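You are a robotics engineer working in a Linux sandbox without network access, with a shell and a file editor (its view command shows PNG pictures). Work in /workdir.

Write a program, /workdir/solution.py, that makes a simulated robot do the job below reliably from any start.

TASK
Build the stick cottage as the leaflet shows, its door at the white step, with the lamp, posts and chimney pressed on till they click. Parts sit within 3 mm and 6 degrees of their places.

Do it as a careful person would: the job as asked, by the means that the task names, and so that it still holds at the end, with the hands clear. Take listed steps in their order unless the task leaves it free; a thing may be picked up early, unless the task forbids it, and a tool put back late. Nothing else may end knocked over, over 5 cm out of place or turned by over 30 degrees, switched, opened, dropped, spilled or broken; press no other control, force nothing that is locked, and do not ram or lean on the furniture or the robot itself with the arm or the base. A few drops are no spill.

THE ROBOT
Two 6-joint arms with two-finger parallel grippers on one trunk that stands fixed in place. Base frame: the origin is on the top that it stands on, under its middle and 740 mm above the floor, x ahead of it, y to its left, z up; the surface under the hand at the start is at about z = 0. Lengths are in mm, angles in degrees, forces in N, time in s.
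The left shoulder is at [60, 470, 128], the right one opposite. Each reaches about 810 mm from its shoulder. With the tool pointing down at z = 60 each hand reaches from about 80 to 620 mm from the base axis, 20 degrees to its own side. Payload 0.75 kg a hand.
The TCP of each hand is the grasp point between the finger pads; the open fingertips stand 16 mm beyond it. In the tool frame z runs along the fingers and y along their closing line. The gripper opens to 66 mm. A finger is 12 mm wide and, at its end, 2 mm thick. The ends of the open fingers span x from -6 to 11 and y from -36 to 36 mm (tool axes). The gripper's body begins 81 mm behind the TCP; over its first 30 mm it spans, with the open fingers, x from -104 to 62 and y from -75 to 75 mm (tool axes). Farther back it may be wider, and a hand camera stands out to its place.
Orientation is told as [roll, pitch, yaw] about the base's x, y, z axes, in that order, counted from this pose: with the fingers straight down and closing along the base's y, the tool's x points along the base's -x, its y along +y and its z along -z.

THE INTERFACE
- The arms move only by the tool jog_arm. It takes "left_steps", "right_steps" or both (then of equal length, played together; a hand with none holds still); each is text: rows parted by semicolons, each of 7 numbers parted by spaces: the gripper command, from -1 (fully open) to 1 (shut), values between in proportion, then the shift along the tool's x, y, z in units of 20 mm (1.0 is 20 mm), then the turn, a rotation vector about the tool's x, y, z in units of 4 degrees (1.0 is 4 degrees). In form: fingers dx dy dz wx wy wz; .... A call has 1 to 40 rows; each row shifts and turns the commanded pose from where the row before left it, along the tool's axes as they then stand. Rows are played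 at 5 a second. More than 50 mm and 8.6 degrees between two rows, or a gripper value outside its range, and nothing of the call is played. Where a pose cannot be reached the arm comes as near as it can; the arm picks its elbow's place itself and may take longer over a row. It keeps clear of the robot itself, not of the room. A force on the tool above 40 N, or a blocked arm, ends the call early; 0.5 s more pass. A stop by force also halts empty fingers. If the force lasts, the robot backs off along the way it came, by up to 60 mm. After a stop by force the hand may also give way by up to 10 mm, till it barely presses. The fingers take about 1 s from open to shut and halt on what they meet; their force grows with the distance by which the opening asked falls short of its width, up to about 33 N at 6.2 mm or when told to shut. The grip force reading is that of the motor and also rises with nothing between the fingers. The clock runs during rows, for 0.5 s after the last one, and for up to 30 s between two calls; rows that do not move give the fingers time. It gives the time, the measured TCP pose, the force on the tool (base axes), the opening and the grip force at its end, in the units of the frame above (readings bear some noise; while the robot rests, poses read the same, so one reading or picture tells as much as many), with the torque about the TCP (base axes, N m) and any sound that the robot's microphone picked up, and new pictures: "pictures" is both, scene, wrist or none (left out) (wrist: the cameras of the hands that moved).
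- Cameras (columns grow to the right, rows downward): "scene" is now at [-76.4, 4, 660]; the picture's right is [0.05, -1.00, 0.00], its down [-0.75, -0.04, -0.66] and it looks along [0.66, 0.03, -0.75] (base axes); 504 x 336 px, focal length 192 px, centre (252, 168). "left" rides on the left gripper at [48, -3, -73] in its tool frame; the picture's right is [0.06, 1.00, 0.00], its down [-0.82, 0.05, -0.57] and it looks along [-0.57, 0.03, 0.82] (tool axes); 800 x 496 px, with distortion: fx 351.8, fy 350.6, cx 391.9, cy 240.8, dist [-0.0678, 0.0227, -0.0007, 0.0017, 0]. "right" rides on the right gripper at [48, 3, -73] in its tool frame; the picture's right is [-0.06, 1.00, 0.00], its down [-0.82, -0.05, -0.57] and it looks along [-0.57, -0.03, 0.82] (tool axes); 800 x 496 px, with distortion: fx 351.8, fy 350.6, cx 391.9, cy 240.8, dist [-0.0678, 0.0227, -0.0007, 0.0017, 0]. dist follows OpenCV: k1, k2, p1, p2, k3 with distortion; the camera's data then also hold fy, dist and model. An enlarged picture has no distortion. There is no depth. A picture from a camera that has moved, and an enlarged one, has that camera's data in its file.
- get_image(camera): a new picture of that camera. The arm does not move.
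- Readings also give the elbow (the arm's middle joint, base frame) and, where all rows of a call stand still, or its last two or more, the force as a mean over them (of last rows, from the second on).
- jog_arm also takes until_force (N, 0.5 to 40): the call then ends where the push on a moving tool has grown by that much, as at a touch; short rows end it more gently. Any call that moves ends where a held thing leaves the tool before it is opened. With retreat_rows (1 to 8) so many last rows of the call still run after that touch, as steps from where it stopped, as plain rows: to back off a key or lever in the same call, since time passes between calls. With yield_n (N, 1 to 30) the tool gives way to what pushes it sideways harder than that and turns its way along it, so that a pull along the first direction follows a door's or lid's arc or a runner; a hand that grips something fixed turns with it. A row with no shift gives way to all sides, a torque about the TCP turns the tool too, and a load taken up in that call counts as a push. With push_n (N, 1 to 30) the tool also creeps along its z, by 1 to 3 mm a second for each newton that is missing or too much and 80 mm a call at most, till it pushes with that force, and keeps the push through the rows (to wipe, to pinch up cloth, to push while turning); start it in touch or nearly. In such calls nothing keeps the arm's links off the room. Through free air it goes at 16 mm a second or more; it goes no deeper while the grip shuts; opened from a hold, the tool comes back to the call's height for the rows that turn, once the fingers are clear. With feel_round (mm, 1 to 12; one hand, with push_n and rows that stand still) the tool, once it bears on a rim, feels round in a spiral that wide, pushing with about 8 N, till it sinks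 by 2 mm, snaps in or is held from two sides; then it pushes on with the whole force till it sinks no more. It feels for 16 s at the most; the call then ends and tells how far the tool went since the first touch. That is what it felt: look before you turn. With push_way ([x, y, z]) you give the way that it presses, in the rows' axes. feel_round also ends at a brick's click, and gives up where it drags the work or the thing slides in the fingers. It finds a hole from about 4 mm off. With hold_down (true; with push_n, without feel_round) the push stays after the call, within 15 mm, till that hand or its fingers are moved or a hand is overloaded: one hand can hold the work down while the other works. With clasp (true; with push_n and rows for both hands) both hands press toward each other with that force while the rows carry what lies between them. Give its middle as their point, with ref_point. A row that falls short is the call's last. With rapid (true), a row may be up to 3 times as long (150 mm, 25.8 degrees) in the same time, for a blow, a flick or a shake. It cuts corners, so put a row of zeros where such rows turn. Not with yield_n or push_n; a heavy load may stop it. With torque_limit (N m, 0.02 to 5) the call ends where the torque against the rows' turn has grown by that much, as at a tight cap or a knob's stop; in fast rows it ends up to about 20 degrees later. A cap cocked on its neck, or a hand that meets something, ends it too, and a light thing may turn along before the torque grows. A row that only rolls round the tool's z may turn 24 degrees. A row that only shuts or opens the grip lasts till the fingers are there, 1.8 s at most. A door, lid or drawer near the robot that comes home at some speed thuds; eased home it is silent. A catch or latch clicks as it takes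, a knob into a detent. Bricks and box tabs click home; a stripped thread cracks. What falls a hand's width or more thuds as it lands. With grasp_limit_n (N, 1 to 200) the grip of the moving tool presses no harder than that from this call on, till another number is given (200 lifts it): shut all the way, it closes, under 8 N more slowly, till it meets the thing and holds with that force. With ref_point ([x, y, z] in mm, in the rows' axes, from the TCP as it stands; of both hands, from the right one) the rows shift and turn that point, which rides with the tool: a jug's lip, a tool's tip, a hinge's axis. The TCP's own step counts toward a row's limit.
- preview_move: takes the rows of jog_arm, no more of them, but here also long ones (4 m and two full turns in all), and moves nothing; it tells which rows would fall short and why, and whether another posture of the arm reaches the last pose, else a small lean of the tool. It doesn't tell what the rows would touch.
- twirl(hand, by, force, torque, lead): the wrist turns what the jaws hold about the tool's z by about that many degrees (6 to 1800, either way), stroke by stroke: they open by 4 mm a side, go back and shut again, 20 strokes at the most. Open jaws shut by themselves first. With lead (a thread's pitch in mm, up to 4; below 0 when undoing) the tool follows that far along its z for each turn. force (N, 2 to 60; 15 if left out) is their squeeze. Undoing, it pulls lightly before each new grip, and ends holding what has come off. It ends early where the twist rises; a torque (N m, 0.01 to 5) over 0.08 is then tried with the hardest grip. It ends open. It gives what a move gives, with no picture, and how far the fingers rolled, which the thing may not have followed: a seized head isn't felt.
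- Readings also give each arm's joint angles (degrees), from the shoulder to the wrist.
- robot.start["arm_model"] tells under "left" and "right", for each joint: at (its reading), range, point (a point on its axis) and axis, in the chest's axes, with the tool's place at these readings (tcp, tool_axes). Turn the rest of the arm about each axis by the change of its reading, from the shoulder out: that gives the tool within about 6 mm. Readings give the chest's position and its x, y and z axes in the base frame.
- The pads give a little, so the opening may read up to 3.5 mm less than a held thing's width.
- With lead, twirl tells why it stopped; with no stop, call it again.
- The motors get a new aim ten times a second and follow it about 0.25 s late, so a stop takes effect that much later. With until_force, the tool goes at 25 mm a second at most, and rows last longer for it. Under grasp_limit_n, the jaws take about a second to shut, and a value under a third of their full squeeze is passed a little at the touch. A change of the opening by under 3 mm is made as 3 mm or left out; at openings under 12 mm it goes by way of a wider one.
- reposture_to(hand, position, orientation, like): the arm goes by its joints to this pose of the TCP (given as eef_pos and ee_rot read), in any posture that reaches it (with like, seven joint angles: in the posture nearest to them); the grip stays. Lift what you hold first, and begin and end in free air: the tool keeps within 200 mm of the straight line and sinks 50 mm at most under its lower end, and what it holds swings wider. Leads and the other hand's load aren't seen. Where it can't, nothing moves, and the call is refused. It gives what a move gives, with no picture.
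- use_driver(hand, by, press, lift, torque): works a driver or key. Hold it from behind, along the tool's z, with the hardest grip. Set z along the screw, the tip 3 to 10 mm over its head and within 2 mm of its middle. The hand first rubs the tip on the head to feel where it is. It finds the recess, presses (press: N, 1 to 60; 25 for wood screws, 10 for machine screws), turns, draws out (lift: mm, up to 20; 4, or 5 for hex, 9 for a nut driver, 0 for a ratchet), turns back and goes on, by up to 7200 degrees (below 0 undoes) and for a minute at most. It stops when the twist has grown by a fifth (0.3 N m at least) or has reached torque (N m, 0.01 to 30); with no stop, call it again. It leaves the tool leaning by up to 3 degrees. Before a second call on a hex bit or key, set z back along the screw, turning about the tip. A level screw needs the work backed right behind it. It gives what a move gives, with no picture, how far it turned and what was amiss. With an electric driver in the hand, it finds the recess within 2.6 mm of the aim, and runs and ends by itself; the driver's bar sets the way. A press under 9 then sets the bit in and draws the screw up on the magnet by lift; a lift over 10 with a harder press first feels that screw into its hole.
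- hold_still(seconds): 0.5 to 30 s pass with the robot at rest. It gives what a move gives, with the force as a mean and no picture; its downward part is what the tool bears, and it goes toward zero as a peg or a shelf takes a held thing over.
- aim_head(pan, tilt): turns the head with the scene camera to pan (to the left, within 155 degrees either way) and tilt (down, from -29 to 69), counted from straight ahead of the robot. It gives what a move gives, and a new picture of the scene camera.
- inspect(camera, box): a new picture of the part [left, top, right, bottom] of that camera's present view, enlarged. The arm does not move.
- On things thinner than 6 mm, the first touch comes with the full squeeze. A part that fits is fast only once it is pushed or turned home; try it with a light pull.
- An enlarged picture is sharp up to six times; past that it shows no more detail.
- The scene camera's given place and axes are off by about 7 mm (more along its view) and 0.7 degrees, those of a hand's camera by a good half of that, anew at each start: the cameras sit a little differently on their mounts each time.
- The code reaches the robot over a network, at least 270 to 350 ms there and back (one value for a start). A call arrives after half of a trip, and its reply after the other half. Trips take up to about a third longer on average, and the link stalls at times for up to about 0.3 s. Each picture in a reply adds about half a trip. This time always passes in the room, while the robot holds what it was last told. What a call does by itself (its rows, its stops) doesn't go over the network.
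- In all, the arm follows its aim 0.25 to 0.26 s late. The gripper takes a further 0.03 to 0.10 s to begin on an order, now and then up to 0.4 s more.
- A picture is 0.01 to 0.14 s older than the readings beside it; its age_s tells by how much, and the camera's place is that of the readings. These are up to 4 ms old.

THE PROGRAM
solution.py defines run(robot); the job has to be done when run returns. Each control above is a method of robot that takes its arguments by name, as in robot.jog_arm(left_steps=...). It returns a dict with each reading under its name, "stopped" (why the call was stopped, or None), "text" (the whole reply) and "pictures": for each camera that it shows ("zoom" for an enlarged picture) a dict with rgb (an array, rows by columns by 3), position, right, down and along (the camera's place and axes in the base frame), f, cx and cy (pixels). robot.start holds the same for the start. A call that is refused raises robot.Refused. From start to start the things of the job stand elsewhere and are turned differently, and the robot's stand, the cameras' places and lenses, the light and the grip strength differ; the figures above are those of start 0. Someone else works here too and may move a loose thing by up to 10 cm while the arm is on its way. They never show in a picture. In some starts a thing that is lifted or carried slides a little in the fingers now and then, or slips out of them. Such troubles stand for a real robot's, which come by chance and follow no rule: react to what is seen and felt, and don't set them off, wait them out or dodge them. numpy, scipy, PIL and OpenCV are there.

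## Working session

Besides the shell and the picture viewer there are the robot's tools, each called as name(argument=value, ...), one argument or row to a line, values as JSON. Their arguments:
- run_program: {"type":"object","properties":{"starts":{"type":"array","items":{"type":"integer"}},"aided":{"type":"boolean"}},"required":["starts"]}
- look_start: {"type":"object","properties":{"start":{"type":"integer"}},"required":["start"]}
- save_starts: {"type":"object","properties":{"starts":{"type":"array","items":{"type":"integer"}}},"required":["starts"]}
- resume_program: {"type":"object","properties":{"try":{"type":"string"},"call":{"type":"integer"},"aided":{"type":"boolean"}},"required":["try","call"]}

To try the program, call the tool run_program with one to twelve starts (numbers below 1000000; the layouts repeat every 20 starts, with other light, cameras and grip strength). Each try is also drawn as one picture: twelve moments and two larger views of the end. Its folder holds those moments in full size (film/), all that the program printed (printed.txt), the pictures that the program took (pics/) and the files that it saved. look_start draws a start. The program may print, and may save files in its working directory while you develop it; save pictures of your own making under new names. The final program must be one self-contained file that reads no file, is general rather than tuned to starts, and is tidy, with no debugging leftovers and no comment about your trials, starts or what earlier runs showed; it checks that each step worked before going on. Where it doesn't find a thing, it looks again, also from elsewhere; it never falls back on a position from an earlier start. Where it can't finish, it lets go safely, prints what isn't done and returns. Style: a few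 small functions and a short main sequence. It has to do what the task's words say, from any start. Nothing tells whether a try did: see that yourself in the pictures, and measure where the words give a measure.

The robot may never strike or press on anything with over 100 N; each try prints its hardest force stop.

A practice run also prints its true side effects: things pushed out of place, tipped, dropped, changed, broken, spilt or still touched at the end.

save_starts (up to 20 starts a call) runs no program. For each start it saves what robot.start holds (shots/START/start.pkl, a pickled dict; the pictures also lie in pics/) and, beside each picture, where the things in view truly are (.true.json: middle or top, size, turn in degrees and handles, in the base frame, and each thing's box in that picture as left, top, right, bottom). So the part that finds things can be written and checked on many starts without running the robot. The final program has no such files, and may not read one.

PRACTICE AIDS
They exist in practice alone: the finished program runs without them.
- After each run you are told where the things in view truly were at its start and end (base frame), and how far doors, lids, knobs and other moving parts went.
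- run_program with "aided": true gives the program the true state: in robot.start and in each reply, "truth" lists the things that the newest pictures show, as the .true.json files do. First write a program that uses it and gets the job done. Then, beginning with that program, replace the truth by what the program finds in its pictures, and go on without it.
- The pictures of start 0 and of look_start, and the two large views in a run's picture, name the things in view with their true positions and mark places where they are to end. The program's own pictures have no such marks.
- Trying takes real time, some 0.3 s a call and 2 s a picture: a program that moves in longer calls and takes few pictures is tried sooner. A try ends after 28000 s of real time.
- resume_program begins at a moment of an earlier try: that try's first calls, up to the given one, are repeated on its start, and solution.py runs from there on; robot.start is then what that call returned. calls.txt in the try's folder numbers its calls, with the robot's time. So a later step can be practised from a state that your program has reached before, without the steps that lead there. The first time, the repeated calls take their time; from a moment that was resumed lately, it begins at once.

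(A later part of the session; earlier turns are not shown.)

```bash
cd /workdir && ls && ls dev && wc -l dev/p*.py && cat mk mkfinal lg ch
```

```text
ch
chk
dev
dev_bak_0930
dev_bak_1445
dev_bak_1615
dev_bak_1820
dev_bak_2010
dev_bak_2140
lg
mk
mkfinal
pics
py
runs
shots
solution.py
start0
arm0.py
base0.py
calib.py
dbg.py
e1.py
e2.py
e3.py
e4.py
e5.py
e6.py
e_lib.py
exp_servo.py
fr.py
fr2.py
fr3.py
geo.py
hooks.py
kin0.py
lib0.py
load.py
lp.py
mont.py
n.py
off.py
p1_geometry.py
p2_shapes.py
p3_vision.py
p4_hand.py
p5_site.py
p6_job.py
pic.py
plot.py
pp.py
pp0.py
r1.py
r2.py
tf.py
v1.py
vis0.py
x1.py
x2.py
x3.py
   60 dev/p1_geometry.py
   67 dev/p2_shapes.py
  270 dev/p3_vision.py
  267 dev/p4_hand.py
  198 dev/p5_site.py
  278 dev/p6_job.py
    4 dev/pic.py
   16 dev/plot.py
    9 dev/pp.py
   15 dev/pp0.py
 1184 total
#!/bin/bash
cd /workdir/dev; cat p1_geometry.py p2_shapes.py p3_vision.py p4_hand.py hooks.py p5_site.py p6_job.py > v1.py; cat v1.py "$@" > ../solution.py
#!/usr/bin/env python3
import re
parts=[open(f'/workdir/dev/{n}.py').read() for n in ('p1_geometry','p2_shapes','p3_vision','p4_hand','p5_site','p6_job')]
text='\n\n\n'.join('\n'.join(l for l in p.split('\n') if not l.rstrip().endswith('#dbg')).strip('\n') for p in parts)+'\n'
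open('/workdir/solution.py','w').write(text)
compile(text,'solution.py','exec')
print(len(text.split('\n')),'lines; longest',max(map(len,text.split('\n'))))
#!/bin/bash
# condensed log
python3 - "$@" <<'P'
import sys,re
for d in sys.argv[1:]:
    print('#####',d); n=0; m=0; out=''
    for l in open(f'/workdir/runs/{d}/printed.txt'):
        l=re.sub(r'\s+',' ',l).replace('[ ','[').strip()
        if l.startswith('by reading'): n+=1; continue
        if l.startswith('by sight'): m+=1; continue
        if l.startswith('plot'):
            if float(l.split()[-1])<0.6: out+=' {'+l+'}'
            continue
        if l.startswith('held change'):
            v=[float(x) for x in re.findall(r'-?\d+\.\d*',l)]
            if max(map(abs,v[:6]))>1.8 or v[6]<0.55: out+=' {'+l+'}'
            continue
        if n: out+=f' <{n}/{m}>'; n=m=0
        l=re.sub(r'-?\d+\.\d+',lambda x:x.group() if l.startswith(('seen','FINAL','held','plot')) and ']' not in l[x.end():] else f'{float(x.group()):.1f}',l)
        if l.startswith('====='): print(out); out=l[6:]+':'; continue
        if l.startswith('seen'): out+=' seen'+l.split(']')[1]; continue
        if l.startswith(('at grasp','in by','STATE','held [','ends')) : continue
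        if l.startswith(('press','ease')):
            v=[float(x) for x in re.findall(r'-?\d+\.\d*',l)]
            out+=' p'+l.split()[1]+(f'({v[0]:.1f},{v[1]:.1f},{v[2]:.1f})' if max(map(abs,v[:3]))>2 else ''); continue
        if l.startswith('!!'): out+=' !'+re.sub(r"!! \S+ (None )?|\['heard: |'\] w.*",'',l); continue
        if l.startswith('down'):
            if 'wall' in out[:20]: out+=' '+' '.join(l.split()[:4])+']'
            continue
        if l.startswith(('in [','STIRRED')): out+=' '+' '.join(l.split()[:4])+']'; continue
        if l.startswith('FINAL'): out+=' FINAL '+l[l.index('['):]; continue
        out+=' | '+(l[:200] if not l.startswith('held') else l.split(']')[1])
    print(out)
P
#!/bin/bash
for d in "$@"; do echo "## $d $(grep -a -c pop $d/printed.txt) pops"; grep -a "Setback\|Stopped\|All parts" $d/printed.txt; sed -n '/===== chimney/,$p' $d/printed.txt | grep -a "=====\|down\|press\|ROOF\|nudge\|!!\|FINAL\|CLICKS\|AGAIN" | tr -s ' ' | sed 's/\[ /[/g' | tr '\n' '|' | sed 's/| ROOF/\n ROOF/g'; echo; done
```

```bash
cd /workdir && ./lg 069_start6001; ./lg 069_start6004
```

```text
##### 069_start6001
 | look left True [-8.7 11.7 2.4 -2.3 2.4 -0.5] [0.0 0.0 -0. -0. 0. -0. ] | look right True [-6.2 8.1 -1.6 -1.2 -1.9 4.6] [-0.1 0.0 -0.0 -0. -0.0 0. ] | look left True [-4.7 0.4 0.1 -0.3 -0.6 0.3] [-0.0 0.0 -0.0 -0. -0. 0.0] | look right True [-2.0 -0.1 -0.4 0.5 -0.4 -0.3] [-0.0 -0.0 -0.0 0.0 -0.0 -0.0] | scene 150 [-3.6 3.3 -8.0 0.4 0.2 -0.1 ]
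lamp lean 5 t 21.0: | look right False [-0.7 1.2 0.6 0.2 0.2 -0. ] [0.0 0.0 0.0 0. 0.0 -0.0] seen 0.99 0.0 seen 0.99 0.0 {held change [-0.59 -0.37 -2.37 -0.06 0.42 0.09] 0.85 5} <2/2> in [-0.1 0.4 1.8] p5 p15(0.8,0.6,3.6) !snap p18 FINAL [0.2 0.1 0.6 0.1 -0.5 0.0] 0.75
back right post lean 0 t 87.2: seen 0.77 0.0 seen 0.79 0.0 <5/2> in [-0.5 -0.5 7.7] STIRRED [-0.4 0.7 3.1] p5 !snap p15 FINAL [0.2 -0.2 -0.2 0.1 -0.0 -1. ] 0.81
front right post lean 0 t 167.9: seen 0.76 0.0 seen 0.79 0.0 <5/3> in [-0.1 -1.0 7.9] STIRRED [-0.3 -0.1 3.6] p5 !snap p15 FINAL [0.2 -0.4 -0.4 -0.2 -0.1 0.4] 0.74
back left post lean 0 t 244.3: seen 0.84 0.0 seen 0.79 0.0 <2/2> in [-0.1 0.5 6.5] STIRRED [-0.2 -0.1 4.5] p5 !snap p15 FINAL [-0.1 0.1 0.1 0.1 -0.1 -0.4] 0.74
front left post lean 0 t 302.4: seen 0.84 0.0 seen 0.79 0.0 <4/4> in [0.0 -0.9 8.1] STIRRED [-0.8 1.1 4.6] p5 !snap p15 FINAL [-1.2 -0.1 0.0 -0.1 0.8 1.5] 0.69
plain wall lean 0 t 386.6: seen 0.97 0.0 seen 0.93 0.0 <2/2> in [-0.7 -0.8 59.4] down [-0.1 0.2 -0.2] | look left False [0.1 0.0 2.4 0.1 0.1 0.0] [0.0 0.1 2.3 0.1 0.0 0.1] FINAL [0.4 -0.1 -0.5 -0. -0.1 -0.2] 0.94
left window wall lean 0 t 447.5: seen 0.94 0.0 seen 0.96 0.0 <6/3> in [-1.2 -0.3 61.3] down [1.5 -0.7 0.0] FINAL [0.5 0.9 0.1 0.9 -0.1 -0.1] 0.91
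right window wall lean 10 t 539.0: seen 0.93 0.0 seen 0.94 0.0 <2/2> in [0.7 0.9 59.2] down [0.9 -0.4 1.2] FINAL [0.3 -0.4 -0.1 -0.2 -0.0 -0.1] 0.95
door wall lean 15 t 594.0: seen 1.0 0.0 seen 0.93 0.0 <2/2> !pop in [0.3 -0.4 59.3] !snap down [-0.8 0.4 0.2] FINAL [0.1 0.3 0.0 -0.1 -0.0 0.0] 0.85
roof lean 20 t 651.2: seen 0.85 0.0 seen 0.87 0.0 <3/2> in [-0.8 0.4 2.2] FINAL [-0.6 0.1 0.1 0.1 -0.1 -0.2] 0.82
chimney lean 15 t 712.9: seen 0.84 0.0 | no grid right seen 0.9 0.0 | no grid right <1/2> in [-0.5 -0.1 4.9] p5 | ROOF OFF [-0.8 -0.1 -0.2] chimney [-1.4 -0.5 1.4 -0.6 -0.0 -0.1] | nudge [-1.4 -0.5 -0.1] | nudge [0.4 0.1 0.1] | ROOF NOW [0. 0.1 0.5] chimney [0.3 -0. 2.6 -0.3 -0.5 0.1 ] plot [-0.7 1.6 -0. ] p15 | ROOF OFF [0.4 0.2 0.7 ] chimney [1.0 0.5 1.6 -0.3 -0.5 0.1] | nudge [1.0 0.5 0.1] | nudge [0.1 0.1 0.1 ] | ROOF NOW [0.1 0.1 0.5 ] chimney [0.1 0.1 2.7 -0.2 -0.3 0.1] plot [-0.7 1.7 0.0] !snap p18 FINAL [0.0 0.1 0.2 0.1 -0.2 0.0] 0.87 | ROOF END [-0.5 -0.8 0.1] plot [-0.8 1.6 0.0] leans [0.0 0.3] | CLICKS 6 t 807.5
##### 069_start6004
 | look left True [-6.7 -3.5 1.5 -0.8 1.7 -1.7] [0.0 0. 0. -0. 0. -0. ] | look right True [-7.2 -4.9 -1.0 2.9 -0.6 2.7] [-0.0 -0.0 -0.0 0. -0. 0. ] | look left True [-6.6 2.5 0.0 -0.4 -0.8 0.2] [-0.0 0.0 -0.0 -0.0 -0.0 -0. ] | look right True [-0.5 -1.8 0.8 -0.2 -0.0 -0.0] [0.0 -0. 0.0 -0. 0. 0. ] | scene 150 [13.2 5.7 -0.9 0.5 -0.9 0.0]
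lamp lean 20 t 23.1: | look right True [1.2 -1.1 -0.7 -0.1 -0.1 0.1] [0.1 -0.0 -0.1 -0. -0.0 0.1] seen 0.98 0.052 | Setback with the lamp: it is not where it was. Looking again. | find roof [(array([42.2, -201.1, -2.5]), 0.2, 0.4), (array([-2.9, -171.0, -2.6]), 0.8, 0.0), (array([-12.4, -166.6, 87.7]), 0.3, 0.1), (array([-2.9, -170.9, 177.4]), 0.6, 0.0), (array([-2.9, -170.9, 1 | look right False [0.7 0.0 2.2 0.2 -0.3 -0.0] [0.7 0.0 2.0 0.1 -0.3 -0.0] | find chimney [(array([-90.8, -235.0, -4. ]), 0.6, 0.0), (array([-90.8, -235.0, -4. ]), 0.6, 0.0), (array([-90.8, -234.7, -1.2]), 0.6, 0.0)] | look right False [0.8 -0.1 2.5 0.2 -0.4 -0.1] [0.7 -0.1 2.4 0.2 -0.4 -0.1] | find lamp [(array([-89.4 , -150.0, 0.1]), 0.7, 0.0), (array([-89.4 , -150.0, 0.1]), 0.7, 0.0), (array([-89.4, -150.1, 14.9]), 0.7, 0.0)]
lamp lean 20 t 47.0: seen 0.99 0.0 seen 0.96 0.0 {held change [-0.29 -0.07 -2.59 -0.16 -0.77 -0.02] 0.9 5} <6/3> in [-0.1 0.6 1.7] p5 p15 !snap p18(1.6,3.4,2.8) FINAL [-0.1 -0.1 0.5 0.0 -0.0 0. ] 0.71
back right post lean 5 t 154.6: seen 0.83 0.0 seen 0.81 0.0 <6/2> in [-0.3 -0.4 6.1] STIRRED [0.0 0.9 8.2] STIRRED [0.4 -2.5 10.2] STIRRED [-1.1 -0.0 8.4] STIRRED [-0.6 1.2 7.9] STIRRED [0.8 0.8 4.7] p5(0.2,-0.2,2.9) !snap p15 FINAL [0.4 -0.3 0.2 -0.1 -0.4 -0.1] 0.74
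front right post lean 0 t 243.9: seen 0.79 0.0 seen 0.81 0.0 <2/2> in [0.7 -1.7 9.6] STIRRED [-0.5 0.3 7.7] STIRRED [1.4 -1.0 4.] p5 !snap p15 FINAL [0.1 -0.3 -0.2 -0.2 0.0 -0.9] 0.75
back left post lean 0 t 311.4: seen 0.86 0.0 seen 0.84 0.0 <1/2> in [1.4 -2.1 9.1] STIRRED [-0.5 0.3 5.0] p5 !snap p15 FINAL [-0.2 0.3 -0.2 0.1 0.0 0.8] 0.66
front left post lean 0 t 372.9: seen 0.79 0.0 seen 0.81 0.0 <4/3> in [0.1 -0.7 9.7] STIRRED [-0.1 -0.6 8.6] STIRRED [-1.4 0.2 4.1] p5 !snap p15 FINAL [-1.2 0.6 0.4 0.5 0.5 2.2] 0.7
plain wall lean 0 t 448.4: seen 0.99 0.0 seen 0.98 0.0 {held change [0.75 -0.28 -6.95 -0.26 -0.54 -0.08] 0.87 5} <4/2> in [0.1 -0.3 55.9] down [0.3 1.1 3.7] FINAL [0.4 -0.1 -0.3 -0.0 0.1 -0.2] 0.94
left window wall lean 0 t 521.8: seen 1.0 0.0 seen 0.98 0.0 <2/2> in [-0.1 0.2 60.1] down [-0.0 0.1 0.1] FINAL [-0.2 0.1 0.0 0.2 0.0 0.1] 0.96
right window wall lean 35 t 593.6: seen 0.92 0.0 seen 0.84 0.0 {held change [3.63 1.03 0.25 1.1 -0.53 0.18] 0.83 5} <5/2> in [-0.4 0.7 58.5] down [0.8 -0.1 1.3] FINAL [0.2 0.2 0.0 0.1 -0.0 0.0] 0.98
door wall lean 30 t 662.2: seen 1.0 0.0 seen 0.86 0.0 <9/3> !pop in [-0.2 1.1 57.6] !snap down [-0.6 0.9 0.2] FINAL [-0.1 0.1 -0.3 -0.0 -0.1 0.5] 0.88
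roof lean 35 t 763.2: seen 0.94 0.0 seen 0.83 0.0 {held change [-0.06 1.41 -3.86 1.67 -0.07 -0.05] 0.78 5} <6/3> in [-1.4 -0.1 1.1] FINAL [-1. -0.7 -0.1 0.1 -0.0 -0.2] 0.83
chimney lean 30 t 845.8: seen 0.95 0.0 seen 0.92 0.0 <3/3> in [-0.7 1.1 7.9] STIRRED [0.2 0.1 2.9] p5 | ROOF OFF [-0.4 -0.3 0.0] chimney [-0.2 -0.2 1.2 -0.6 -0.6 -0.9] | nudge [-0.2 -0.2 -0.9] | nudge [-0.5 -1.4 0.2] | nudge [0.1 1.1 0.1] | nudge [0.5 0.8 0.1] | ROOF NOW [0.1 -1.1 -0.4] chimney [-0.4 -1.3 1.2 -0.9 -0.9 0.0] plot [1.9 0.5 0.6] !snap p15 FINAL [0.0 -0.1 0.0 0.2 -0.1 0.3] 0.88 | ROOF END [-0.4 -1.1 -0.4] plot [1.8 0.4 0.5] leans [0. 0.5] | CLICKS 6 t 941.4
```

```bash
cd /workdir && cat dev/p1_geometry.py dev/p2_shapes.py dev/p4_hand.py
```

```text
"""Builds the stick cottage: lamp, four posts, four walls, roof and chimney, in the leaflet's order.

All places are in the frame of the craft board (origin under its middle, x away from the robot, z up
from the table). The cameras find their own place from the grid printed on the board, and the parts
are measured by fitting their edges in the pictures.
"""
from contextlib import suppress
from functools import cache
from itertools import product

import cv2
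import numpy as np
from numpy.linalg import inv, norm
from scipy.signal import fftconvolve
from scipy.spatial import ConvexHull
from scipy.spatial.transform import Rotation


# ---------------------------------------------------------------- poses

def frame(turn=np.eye(3), place=(0, 0, 0)):
    pose = np.eye(4)
    pose[:3, :3], pose[:3, 3] = turn, place
    return pose


def twist(v):
    """The pose for a shift (mm) and a rotation vector (degrees)."""
    return frame(Rotation.from_rotvec(v[3:], degrees=True).as_matrix(), v[:3])


def at(x=0, y=0, z=0, yaw=0):
    return twist([x, y, z, 0, 0, yaw])


def step(a, b):
    """The shift and rotation vector that lead from pose a to pose b, in a's axes."""
    d = inv(a) @ b
    return np.r_[d[:3, 3], Rotation.from_matrix(d[:3, :3]).as_rotvec(degrees=True)]


def apart(a, b):
    """The same in the axes that both poses are given in."""
    return (step(a, b).reshape(2, 3) @ a[:3, :3].T).ravel()


def shifted(pose, change):
    """The pose shifted, and turned about its own origin, along the axes that it is given in."""
    return frame(twist(change)[:3, :3] @ pose[:3, :3], pose[:3, 3] + change[:3])


def level(pose, z):
    """The pose stood upright at this height."""
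    return at(*pose[:2, 3], z, np.degrees(np.arctan2(pose[1, 0], pose[0, 0])))


def moved(pose, points):
    return np.asarray(points) @ pose[:3, :3].T + pose[:3, 3]


# ---------------------------------------------------------------- shapes

def block(x0, x1, y0, y1, z0, z1):
    return [[(x0, y0, z), (x1, y0, z), (x1, y1, z), (x0, y1, z)] for z in (z0, z1)]


def square(width, z0, z1, x=0, y=0):
    return block(x - width / 2, x + width / 2, y - width / 2, y + width / 2, z0, z1)


def drum(*rims):
    angles = np.radians(np.arange(0, 360, 12))
    return [[(r * np.cos(a), r * np.sin(a), z) for a in angles] for r, z in rims]


class Shape:
    """Convex solids, each spanned by two rims, with points spread along their edges. Smooth ones show no edges."""

    def __init__(self, *solids, smooth=(), spacing=2.5):
        self.solids = solids = [np.array(s, float) for s in solids]
        hulls = [ConvexHull(np.reshape(s, (-1, 3))) for s in (*solids, *smooth)]
        self.corners = np.vstack([hull.points for hull in hulls])
        self.planes = [np.unique(hull.equations.round(5), axis=0) for hull in hulls]
        edges = [(a, b) for s in solids for rim in s for a, b in zip(rim, np.roll(rim, 1, 0))]
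        edges += [pair for s in solids if s.shape[1] <= 4 for pair in zip(*s)]
        points, tangents = [], []
        for a, b in edges:
            count = int(np.ceil(norm(b - a) / spacing))
            points += [a + (b - a) * (i + 0.5) / count for i in range(count)]
            tangents += [(b - a) / norm(b - a)] * count
        self.points, self.tangents = np.array(points), np.array(tangents)

    def hides(self, pose, eye, points, margin=-0.2):
        """Which lines of sight from the eye to the points pass through the shape, grown by margin."""
        eye, points = moved(inv(pose), eye), moved(inv(pose), points)
        hidden = np.zeros(len(points), bool)
        for planes in self.planes:
            rate = (points - eye) @ planes[:, :3].T + 1e-9
            cross = (margin - planes[:, 3] - planes[:, :3] @ eye) / rate
            enter, leave = np.where(rate < 0, cross, 0).max(1), np.where(rate > 0, cross, 1).min(1)
            hidden |= (0 < enter) & (enter < np.minimum(leave, 1))
        return hidden

    def gap(self, pose, points):
        """About how far the nearest of the points is from the shape; below zero inside it."""
        points = moved(inv(pose), points)
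        return min((points @ planes[:, :3].T + planes[:, 3]).max(1).min() for planes in self.planes)


BOARD_HALF, BOARD_TOP = np.array([150, 370]), 19
GRID_PITCH, GRID_PHASE = 20, np.array([0, 10])
POST_RACKS = [(45, 125), (-45, 125), (45, 180), (-45, 180)]
WALL_RACKS = [(62, 305), (-55, 245), (62, -315), (-55, -315)]
RACKS = Shape(*[square(27, 19, 31, x, y) for x, y in POST_RACKS],
              *[block(x - 46, x + 46, y - 7.5, y + 7.5, 19, 31) for x, y in WALL_RACKS])
PLOT = Shape(square(132.2, 0, 13.8), block(-65.2, -50.1, -16, 16, 13.8, 17.6), spacing=4)
LAMP = Shape(drum((20.2, 0), (20.2, 15.3)), smooth=[drum((17.3, 15.3), (11, 23.5))])
POST = Shape(square(16, 0.4, 9.6), square(8, 9.6, 79.3),
             *[square(5.5, 9.6, 79.3, x, y) for x in (-5.2, 5.2) for y in (-5.2, 5.2)])
WALL = Shape(block(-40.4, 40.4, -2, 2, 0, 70))
CHIMNEY = Shape(square(17.9, 0.2, 26), square(20.6, 26, 30), spacing=1.5)
ROOF = Shape(*[[[(side * 56.8, y, 9.5), (side * 55.7, y, 7.9), (0, y, 45), (0, y, 47.4)] for y in (-56.8, 56.8)]
               for side in (-1, 1)],
             [[(-52.5, y, 9.3), (52.5, y, 9.3), (0, y, 45.4)] for y in (-52.9, 52.9)],
             block(-3, 3, -19, 55.3, 41, 61), square(24, 35, 51, 0, -31), square(7.1, 51, 60, 0, -31))


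# ---------------------------------------------------------------- arms

JOINTS = [0, 1, 3, 4, 5, 6]
SAG = np.array([0, 0.8, 0.6, 0, 0, 0])
STIFFNESS = np.array([80, 265, 227, 45, 60, 14])
FIRST_DOUBT = np.r_[2, 0.7, 0.7, 3, 3, 3, 15, 15, 2, 0.3, 0.3, 0.5, 1.5, 1.5, 1.5, 0.3, 0.3, 0.3]
DOWN = frame(np.diag([-1, 1, -1]))
TIP = at(3.3, 0, 16.4)
WIDE = 66


class Trouble(Exception):
    """The job can't go on."""


class Setback(Trouble):
    """Something isn't where it was thought to be; a new look may help."""


def finger_solids(opening, length):
    t, w = length / 37.5, opening / 2
    rims = (-5, 5, w, w + 1.5, 0), (-5 - 12 * t, 5 + 7.6 * t, w + 3 * t, w + 1.5 + 15.8 * t, -length)
    return [[[(x0, side * y0, z), (x1, side * y0, z), (x1, side * y1, z), (x0, side * y1, z)] for x0, x1, y0, y1, z in rims]
            for side in (-1, 1)]


@cache
def gripper(opening):
    """Fingers, slides, body and camera, in the frame of the point between the fingertips."""
    slides = [block(-30, 23, side * (opening / 2 + 3), side * (opening / 2 + 33), -98, -55) for side in (-1, 1)]
    body, camera = block(-107, 59, -75, 75, -130, -98), block(30, 65, -22, 22, -120, -94)
    return Shape(*finger_solids(opening, 60), *slides, body, camera, spacing=5)


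class Chain:
    """The kinematics of one arm, up to the point between the fingertips, in the base frame."""

    def __init__(self, model, chest):
        self.zero, self.range, self.point, self.axis = [np.array(model[key], float)[JOINTS]
                                                        for key in ("at", "range", "point", "axis")]
        self.point += chest
        self.axis /= norm(self.axis, axis=1)[:, None]
        axes = Rotation.from_matrix(np.transpose(model["tool_axes"])).as_matrix()
        self.tip = frame(axes, np.add(model["tcp"], chest)) @ TIP

    def forward(self, angles):
        """The pose, and how it changes with each joint."""
        pose, axes, points = np.eye(4), [], []
        turns = Rotation.from_rotvec(self.axis * (angles - self.zero)[:, None], degrees=True).as_matrix()
        for axis, point, turn in zip(self.axis, self.point, turns):
            axes.append(pose[:3, :3] @ axis)
            points.append(moved(pose, point))
            pose = pose @ frame(turn, point - turn @ point)
        pose = pose @ self.tip
        return pose, np.radians(np.c_[np.cross(axes, pose[:3, 3] - points), axes].T)

    def solve(self, goal, angles):
        """The joint angles near these that reach the goal, or None."""
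        for _ in range(25):
            pose, slope = self.forward(angles)
            miss = np.r_[goal[:3, 3] - pose[:3, 3], Rotation.from_matrix(goal[:3, :3] @ pose[:3, :3].T).as_rotvec()]
            change = np.linalg.lstsq(slope, miss, rcond=None)[0]
            angles = (angles + change / max(1, abs(change).max() / 30)).clip(*self.range.T)
            if abs(change).max() < 0.01:
                return angles
        return None


def eased(count):
    t = np.arange(1, count + 1) / count
    return t - np.sin(2 * np.pi * t) / 4 / np.pi


def rows_for(way, mm, degrees):
    return int(np.ceil(max(norm(way[:3]) / mm, norm(way[3:]) / degrees, 0.01)))


class Hand:
    """One arm with its camera. Its pose is that of the fingertips, in the board's frame. The errors of its
    joint readings, of the board's place and of the gripper's (six each) are learnt from every picture of the grid."""

    def __init__(self, robot, name, base, landmarks):
        self.robot, self.name, self.base, self.landmarks = robot, name, base, landmarks
        self.chain = Chain(robot.start["arm_model"][name], robot.start["chest position"])
        self.opening, self.heading, self.aim = WIDE, np.zeros(6), None
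        self.other, self.load, self.snaps, self.pops = None, None, 0, 0
        self.errors, self.doubt, self.sightings = np.zeros(18), np.diag(FIRST_DOUBT ** 2), []
        self.note(robot.start)
        self.view = View(robot.start["pictures"][name])
        self.view.pose = inv(self.read) @ self.view.read
        shape = Shape(*finger_solids(WIDE, 37.5))
        fingers, _ = best(fit(shape, at(*shift), [3, 3, 3, 0.3, 0.3, 0.3], [self.view])
                          for shift in product((-5, 0, 5), repeat=3))
        self.eye = inv(fingers) @ self.view.pose

    def note(self, reply):
        self.reply, self.width = reply, reply[self.name + "_gripper_width"]
        turn = Rotation.from_euler("xyz", reply[self.name + "_ee_rot"], degrees=True).as_matrix()
        self.read = frame(turn, reply[self.name + "_eef_pos"]) @ DOWN @ TIP
        joints = np.array(reply[self.name + "_joint angles"])[JOINTS]
        finer = self.chain.solve(self.read, joints)
        self.angles = joints if finer is None else finer

    @property
    def pose(self):
        return self.pose_at(self.angles)

    @property
    def slack(self):
        """How far friction lets each joint trail its aim."""
        reach = norm(self.read[:2, 3] - self.chain.point[1, :2])
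        return np.array([0.28, 0.0014 * reach, 0.001 * reach, 0.13, 0.18, 0.26])

    def pose_at(self, angles, more_error=0):
        errors = self.errors + more_error
        return twist(errors[6:12]) @ self.base @ self.chain.forward(angles + errors[:6])[0] @ twist(errors[12:])

    def angles_for(self, pose, near=None):
        """The joint angles for a pose, near the given ones or else in the usual posture. None if out of reach."""
        pose = inv(twist(self.errors[6:12]) @ self.base) @ pose @ inv(twist(self.errors[12:]))
        if near is None:
            x, y = pose[:2, 3] - self.chain.point[1, :2]
            waist, yaw = np.degrees([np.arctan2(y, x), np.arctan2(-pose[1, 0], -pose[0, 0])]) * self.chain.axis[0, 2]
            near = np.array([waist, 20, 70, 0, 90, (waist - yaw + 180) % 360 - 180])
        angles = self.chain.solve(pose, near + self.errors[:6])
        return None if angles is None else angles - self.errors[:6]

    def elbow_at(self, pose):
        """How far the elbow is bent with the hand at this pose; below zero if the arm doesn't reach it well."""
        angles = self.angles_for(pose)
        return -1 if angles is None or abs(angles[5]) > 150 or abs(angles[4]) < 15 else angles[2]

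    def raised(self, angles, z):
        """The joint angles with the fingertips taken up to z; at full stretch the shoulder alone does that."""
        pose = self.pose_at(angles)
        rise = max(z - pose[2, 3], 0)
        upright = self.angles_for(at(z=rise) @ pose, angles)
        if upright is not None and upright[2] > 30:
            return upright
        return angles - np.eye(6)[1] * rise / abs(self.chain.forward(angles)[1][2, 1])

    def look(self):
        """A picture of the hand's camera. While its place may be half a cell off, the landmarks tell the cell."""
        camera = self.pose @ self.eye
        slope = np.array([apart(camera, self.pose_at(self.angles, 0.01 * unit) @ self.eye) for unit in np.eye(18)]).T / 0.01
        unsure = np.diag(slope @ self.doubt @ slope.T)[:2].max() > 2 ** 2
        self.view = View(self.robot.get_image(camera=self.name)["pictures"][self.name], camera)
        spread = locate(self.view, self.landmarks() if unsure else None)
        if spread is None: print('      no grid', self.name)  #dbg
        if spread is not None:
            miss, seen = apart(camera, self.view.pose), self.view.pose  #dbg
            self.sightings.insert(0, (self.angles, self.view.pose, slope, inv(spread + np.diag([0.1] * 3 + [0.03] * 3) ** 2)))
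            self.learn()
            if unsure or norm(miss[:3]) > 1.5: print('      look', self.name, unsure, miss, apart(self.pose @ self.eye, seen))  #dbg
        self.view.pose = self.pose @ self.eye
        return self.view

    def learn(self):
        """Fits the errors to the camera's places so far. Old ones count for less, and odd ones for little."""
        for _ in range(6):
            normal, pull = np.diag(FIRST_DOUBT ** -2), -self.errors / FIRST_DOUBT ** 2
            for age, (angles, seen, slope, weight) in enumerate(self.sightings):
                miss = apart(self.pose_at(angles) @ self.eye, seen)
                weighted = slope.T @ weight / (1 + miss @ weight @ miss / 30) / (1 + age)
                normal, pull = normal + weighted @ slope, pull + weighted @ miss
            self.doubt = inv(normal)
            self.errors = self.errors + self.doubt @ pull
            if pull @ self.doubt @ pull < 1:
                break

    def play(self, steps):
        rows = [np.r_[1 - 2 * self.opening / WIDE, s[:3] / 20, s[3:] / 4] for s in steps]
        text = "; ".join(" ".join(f"{value:.5f}" for value in row) for row in rows)
        reply = self.robot.jog_arm(**{self.name + "_steps": text})
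        self.note(reply)
        self.other.note(reply)
        self.snaps += reply["text"].count("snap")
        self.pops += reply["text"].count("pop")
        if reply['stopped'] or 'heard' in reply['text']: print('      !!', reply['time'], reply['stopped'], [l for l in reply['text'].split('\n') if 'heard' in l], 'w', self.width)  #dbg

    def grip(self, opening):
        self.opening = opening
        self.play([np.zeros(6)] * 3)

    def drive(self, aims):
        """Plays the changes between these aims of the joints. False if it was stopped."""
        poses = [self.chain.forward(aim - SAG)[0] @ inv(TIP) for aim in aims]
        self.aim, steps = aims[-1], []
        for start, end in zip(poses, poses[1:]):
            way = step(start, end)
            count = rows_for(way, 45, 8)
            steps += [step(twist(way * i / count), twist(way * (i + 1) / count)) for i in range(count)]
        steps += [np.zeros(6)] * 2
        for first in range(0, len(steps), 40):
            self.play(steps[first:first + 40])
            if self.reply["stopped"]:
                return False
        return True

    def follow(self, path):
        """Moves through these joint angles. A joint that turns is led by its slack; one that doesn't is eased,
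        or it would creep."""
        slack = self.slack
        turned, aims = self.angles, [self.angles + slack * self.heading]
        self.heading = self.heading * (abs(np.array(path) - turned).max(0) > 0.06)
        for angles in path:
            moving = abs(angles - turned) > 0.06
            self.heading, turned = np.where(moving, np.sign(angles - turned), self.heading), np.where(moving, angles, turned)
            aims.append(angles + slack * self.heading)
        if not self.drive(aims):
            raise Setback(f"the {self.name} arm was stopped on its way")

    def swing(self, *stops):
        """Moves by the joints through these angles."""
        path = [self.angles]
        for end in stops:
            start = path[-1]
            path += [start + (end - start) * t for t in eased(rows_for(step(self.pose_at(start), self.pose_at(end)), 25, 5))]
        self.follow(path[1:])

    def path(self, poses):
        path = [self.angles]
        for pose in poses:
            path.append(self.angles_for(pose, path[-1]))
            if path[-1] is None:
                raise Trouble(f"the {self.name} arm does not reach that far")
        return path[1:]

    def go(self, *goals, pace):
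        """Moves along straight lines, by about pace mm or degrees a row."""
        poses = [self.pose]
        for goal in goals:
            start, way = poses[-1], step(poses[-1], goal)
            poses += [start @ twist(way * t) for t in eased(rows_for(way, pace, pace))]
        self.follow(self.path(poses[1:]))

    def come_in(self, goal, way):
        """Backs off and eases in to the goal along way, every joint from the side that it will go on from.
        Friction then leaves the same error each time, which a second call takes out."""
        end, back = self.path([goal, at(*-12 * np.array(way)) @ goal])
        back = back - end
        aside = np.where(back > 0.3, 0.7, -0.7)
        out = [self.angles + back / 2, end + back + aside / 2, end + back + aside, end + back + aside]
        self.follow(out + [end + back * t ** 1.6 + aside * max(1.25 * t - 0.25, 0) ** 1.6 for t in np.linspace(0.9, 0, 10)])

    def nudge(self, held, goal):
        """Brings a held thing right over a goal that is very near, with the wrist alone, which has the least friction."""
        def miss(turn=0):
            return apart(goal, self.pose_at(self.angles + turn) @ held)[[0, 1, 5]]

        wrist = np.eye(6)[3:]
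        for _ in range(4):
            print('    nudge', miss())  #dbg
            if norm(miss()) < 0.4:
                return
            turn = -np.linalg.solve(np.transpose([miss(unit) - miss() for unit in wrist]), miss()) @ wrist
            self.follow([self.angles + turn * t for t in eased(3)])

    def press(self, force, point):
        """Bends the joints' springs so that a point of the hand pushes straight down with this force (N).
        The push is short; a long one would let things creep sideways."""
        pose, slope = self.chain.forward(self.angles + self.errors[:6])
        sink = -(slope[:3] + np.cross(slope[3:].T, pose[:3, :3] @ point).T)[2]
        bend = force * np.degrees(np.degrees(sink) / 1000 / STIFFNESS)
        shoulder = np.eye(6)[1] * self.slack * np.sign(bend)
        self.heading = np.zeros(6)
        self.drive([self.aim, *(self.angles + shoulder + bend * share for share in (0.3, 0.7, 1, 1, 1, 0.4)), self.angles])
```

```bash
cd /workdir && cat dev/p5_site.py
```

```text
# ---------------------------------------------------------------- the kit and the site

class Kind:
    """How a kind of part is held and put in: the point and the width that the fingers take, how far their tips
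    reach past it, the turn after which it looks the same, how deep it goes into its seat, the height under which
    the seat has surely caught it, and if it clicks."""

    def __init__(self, shape, point, width, reach, same, depth, caught, clicks=False, across=0):
        self.shape, self.width, self.depth, self.caught, self.clicks = shape, width, depth, caught, clicks
        self.turns, self.point, self.reach = range(0, 360, same), point, reach
        self.yaws = range(across, 360, min(same, 180))

    def grasp(self, yaw, lean):
        return at(*self.point, yaw) @ twist([0, 0, 0, 0, -lean, 0]) @ DOWN @ at(z=self.reach)


class Part:
    """pose is where it is, and home where it was taken from. place is where it goes, seen from the part that is
    its base. grasp is the planned pose of the fingertips on it, and held its pose as seen from them."""

    def __init__(self, name, kind, hand, start, base=None, place=None):
        self.name, self.kind, self.shape, self.hand = name, kind, kind.shape, hand
        self.pose, self.base, self.place = at(*start, BOARD_TOP), base, place
        self.home = self.grasp = self.held = None

    @property
    def goal(self):
        return self.base.pose @ self.place


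def kit():
    """The plot, and then the parts in the leaflet's order."""
    lamp = Kind(LAMP, (0, 0, 12.5), 40, 5, same=30, depth=5, caught=8, clicks=True)
    post = Kind(POST, (0, 0, 64), 16, 8, same=90, depth=10, caught=6.5, clicks=True)
    wall = Kind(WALL, (0, 0, 58), 4, 8, same=180, depth=70, caught=64)
    door = Kind(WALL, (0, 0, 58), 4, 8, same=360, depth=70, caught=64)
    cover = Kind(ROOF, (0, 5, 54), 6, 5, same=360, depth=7, caught=4.5, across=90)
    stack = Kind(CHIMNEY, (0, 0, 18), 18, 8, same=90, depth=9, caught=7, clicks=True)
    corners = {"back right": (45, -45), "front right": (-45, -45), "back left": (45, 45), "front left": (-45, 45)}
    plot = Part("plot", Kind(PLOT, None, 0, 0, same=360, depth=0, caught=0), None, (0, 0))
    roof = Part("roof", cover, "right", (45, -195), plot, at(0, 0, 75))
    return [plot,
            Part("lamp", lamp, "right", (-90, -150), plot, at(0, 0, 14)),
            *[Part(name + " post", post, "left", rack, plot, at(*corners[name], 4)) for name, rack in zip(corners, POST_RACKS)],
            Part("plain wall", wall, "left", WALL_RACKS[0], plot, at(45, 0, 14, -90)),
            Part("left window wall", wall, "left", WALL_RACKS[1], plot, at(0, 45, 14)),
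            Part("right window wall", wall, "right", WALL_RACKS[2], plot, at(0, -45, 14, 180)),
            Part("door wall", door, "right", WALL_RACKS[3], plot, at(-45, 0, 14, 90)),
            roof,
            Part("chimney", stack, "right", (-90, -235), roof, at(0, -31, 51))]


def find_board(scene):
    """The board's place in the base frame, roughly: the rectangle around the largest patch of blue."""
    patches = cv2.connectedComponents(cv2.dilate(scene.blue.astype(np.uint8), np.ones((15, 15))))[1] * scene.blue
    pixels = np.argwhere(patches == 1 + np.bincount(patches.ravel())[1:].argmax())[:, ::-1]
    middle, _, yaw = cv2.minAreaRect(scene.on_level(pixels, BOARD_TOP)[:, :2].astype(np.float32))
    return at(*middle, 0, (yaw + 45) % 90 - 45)


class Site:
    """What stands where on the board, and the cameras and hands around it."""

    def __init__(self, robot):
        self.robot, self.parts = robot, kit()
        self.plot, *self.todo = self.parts
        self.built = []  #dbg
        self.scene = View(robot.start["pictures"]["scene"])
        board = find_board(self.scene)
        self.scene.pose = inv(board) @ self.scene.read
        self.hands = {name: Hand(robot, name, inv(board), self.things) for name in ("left", "right")}
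        self.hands["left"].other, self.hands["right"].other = self.hands["right"], self.hands["left"]

    def survey(self):
        """Finds where the three cameras stand over the board."""
        for hand in self.hands.values():
            hand.look()
        for hand in self.hands.values():
            self.stand_by(hand)
        for radius in (150, 220, 110):
            closer = enlarge(self.robot, "scene", self.scene, self.plot.pose[:3, 3], radius)
            if locate(closer, self.things()) is not None:
                print('scene', radius, step(self.scene.pose, closer.pose))  #dbg
                self.scene.pose = closer.pose
                return
        raise Trouble("the board's grid is not made out")

    @property
    def clicks(self):
        """How many clicks have taken and not let go again."""
        return sum(hand.snaps - hand.pops for hand in self.hands.values())

    def things(self, but=None):
        return [(RACKS, at())] + [(part.shape, part.pose) for part in self.parts if part is not but]

    def grippers(self, but=None):
        return [(gripper(round(hand.width)), hand.pose) for hand in self.hands.values() if hand is not but]

    def around(self, part):
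        """All that may hide this part."""
        return self.things(part) + self.grippers()

    def gap(self, points, hand, part=None):
        """How far the points are from the board, the other hand and all things but this part."""
        others = self.things(part) + self.grippers(hand)
        return min(points[:, 2].min() - BOARD_TOP, *[shape.gap(pose, points) for shape, pose in others])

    def travel(self, hand, goal):
        """Goes up, across and down to the goal, high enough to clear everything with what the hand holds."""
        points = gripper(round(hand.width)).points
        if hand.load:
            points = np.vstack([points, moved(hand.load.held, hand.load.shape.points)])
        end = hand.angles_for(goal)
        if end is None:
            raise Trouble(f"the {hand.name} arm does not reach that far")
        for z in range(90, 300, 8):
            across = np.linspace(hand.raised(hand.angles, z), hand.raised(end, z), 25)
            swept = (moved(hand.pose_at(angles), points) for angles in across)
            if all(each[:, 2].min() > 85 and self.gap(each, hand, hand.load) > 15 for each in swept):
                break
        if z > 290: print('      no clear way')  #dbg
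        hand.swing(across[0], across[-1], end)

    def stand_by(self, hand):
        """Parks a hand on its own side, from where its camera watches the plot."""
        side = 1 if hand.name == "left" else -1
        park = at(0, 280 * side, 190 if hand.load else 150, -90 * side) @ twist([0, 0, 0, 0, -20, 0]) @ DOWN
        if norm(step(hand.pose, park)) > 20:
            self.travel(hand, park)
            if hand.load:
                hand.load.pose = hand.pose @ hand.load.held
            else:
                hand.grip(WIDE)
            hand.look()

    def views(self, hand, centre):
        """Pictures of a point from the working hand, the other hand and the head."""
        hand.other.view.pose = hand.other.pose @ hand.other.eye
        return [hand.look(), enlarge(self.robot, hand.other.name, hand.other.view, centre, 95),
                enlarge(self.robot, "scene", self.scene, centre, 95)]

    def track(self, part, views):
        """Follows the plot or the roof, which slide at a touch."""
        fits = []
        for doubt in (2, 5, 8):
            fits.append(fit(part.shape, part.pose, [doubt, doubt, 0.01, 0.01, 0.01, 0.8 + doubt / 3], views, self.around(part)))
            if fits[-1][1] > 0.6:
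                break
        pose, share = best(fits)
        print('     plot', part.name, step(at(), pose)[[0, 1, 5]], len(fits), round(share, 2))  #dbg
        if share < 0.4:
            raise Setback(f"the {part.name} is not where it was")
        part.pose = level(pose, part.pose[2, 3])

    def spot(self, hand, part, doubt):
        """Measures a part that lies before the hand's camera."""
        view, others = hand.look(), self.around(part)
        pose, share = fit(part.shape, part.pose, [doubt, doubt, 0.3, 0.5, 0.5, doubt], [view], others)
        wrong = misfit(view, part.shape, pose, others)
        print('  seen', step(part.pose, pose), round(share, 2), round(wrong, 3))  #dbg
        if share < 0.4 or wrong > 0.05:
            raise Setback("it is not where it was")
        part.pose = pose
        collect('spot', self, part, [view])  #dbg

    def outlooks(self, hand, centre):
        """Wide pictures around a point: from the head, from the parked hand and from the hand above it."""
        self.stand_by(hand)
        yield enlarge(self.robot, "scene", self.scene, centre, 170)
        yield hand.look()
        self.travel(hand, at(*centre[:2] - [60, 0], 210) @ DOWN)
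        yield hand.look()

    def find(self, hand, part):
        """Looks for a part on the board around its last place."""
        home = level(part.pose, BOARD_TOP)
        turns = [home @ at(yaw=yaw) for yaw in range(0, part.kind.turns.step, 15)]
        for view in self.outlooks(hand, home[:3, 3]):
            views, others = [view, hand.look()], self.around(part)
            fits = [fit(part.shape, pose, [3, 3, 0.01, 0.01, 0.01, 5], views, others)
                    for pose in (home, *search(view, part.shape, turns, others))]
            print('  find', part.name, [(step(at(), p)[[0, 1, 5]], round(float(s), 2), round(float(misfit(view, part.shape, p, others)), 2)) for p, s in fits])  #dbg
            dump('find ' + part.name, view, home, others)  #dbg
            pose, share = best(each for each in fits if misfit(view, part.shape, each[0], others) < 0.1)
            if share > 0.45:
                part.pose = level(pose, BOARD_TOP)
                return
        raise Trouble(f"the {part.name} is not seen standing on the board")

    def add(self, part):
        """From now on the part moves with its base, unless it is to bear another."""
        self.todo.remove(part)
        self.built.append((part.name, part.place))  #dbg
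        if all(other.base is not part for other in self.todo):
            self.parts.remove(part)
            part.base.shape = Shape(*part.base.shape.solids, *[moved(part.place, solid) for solid in part.shape.solids])
```

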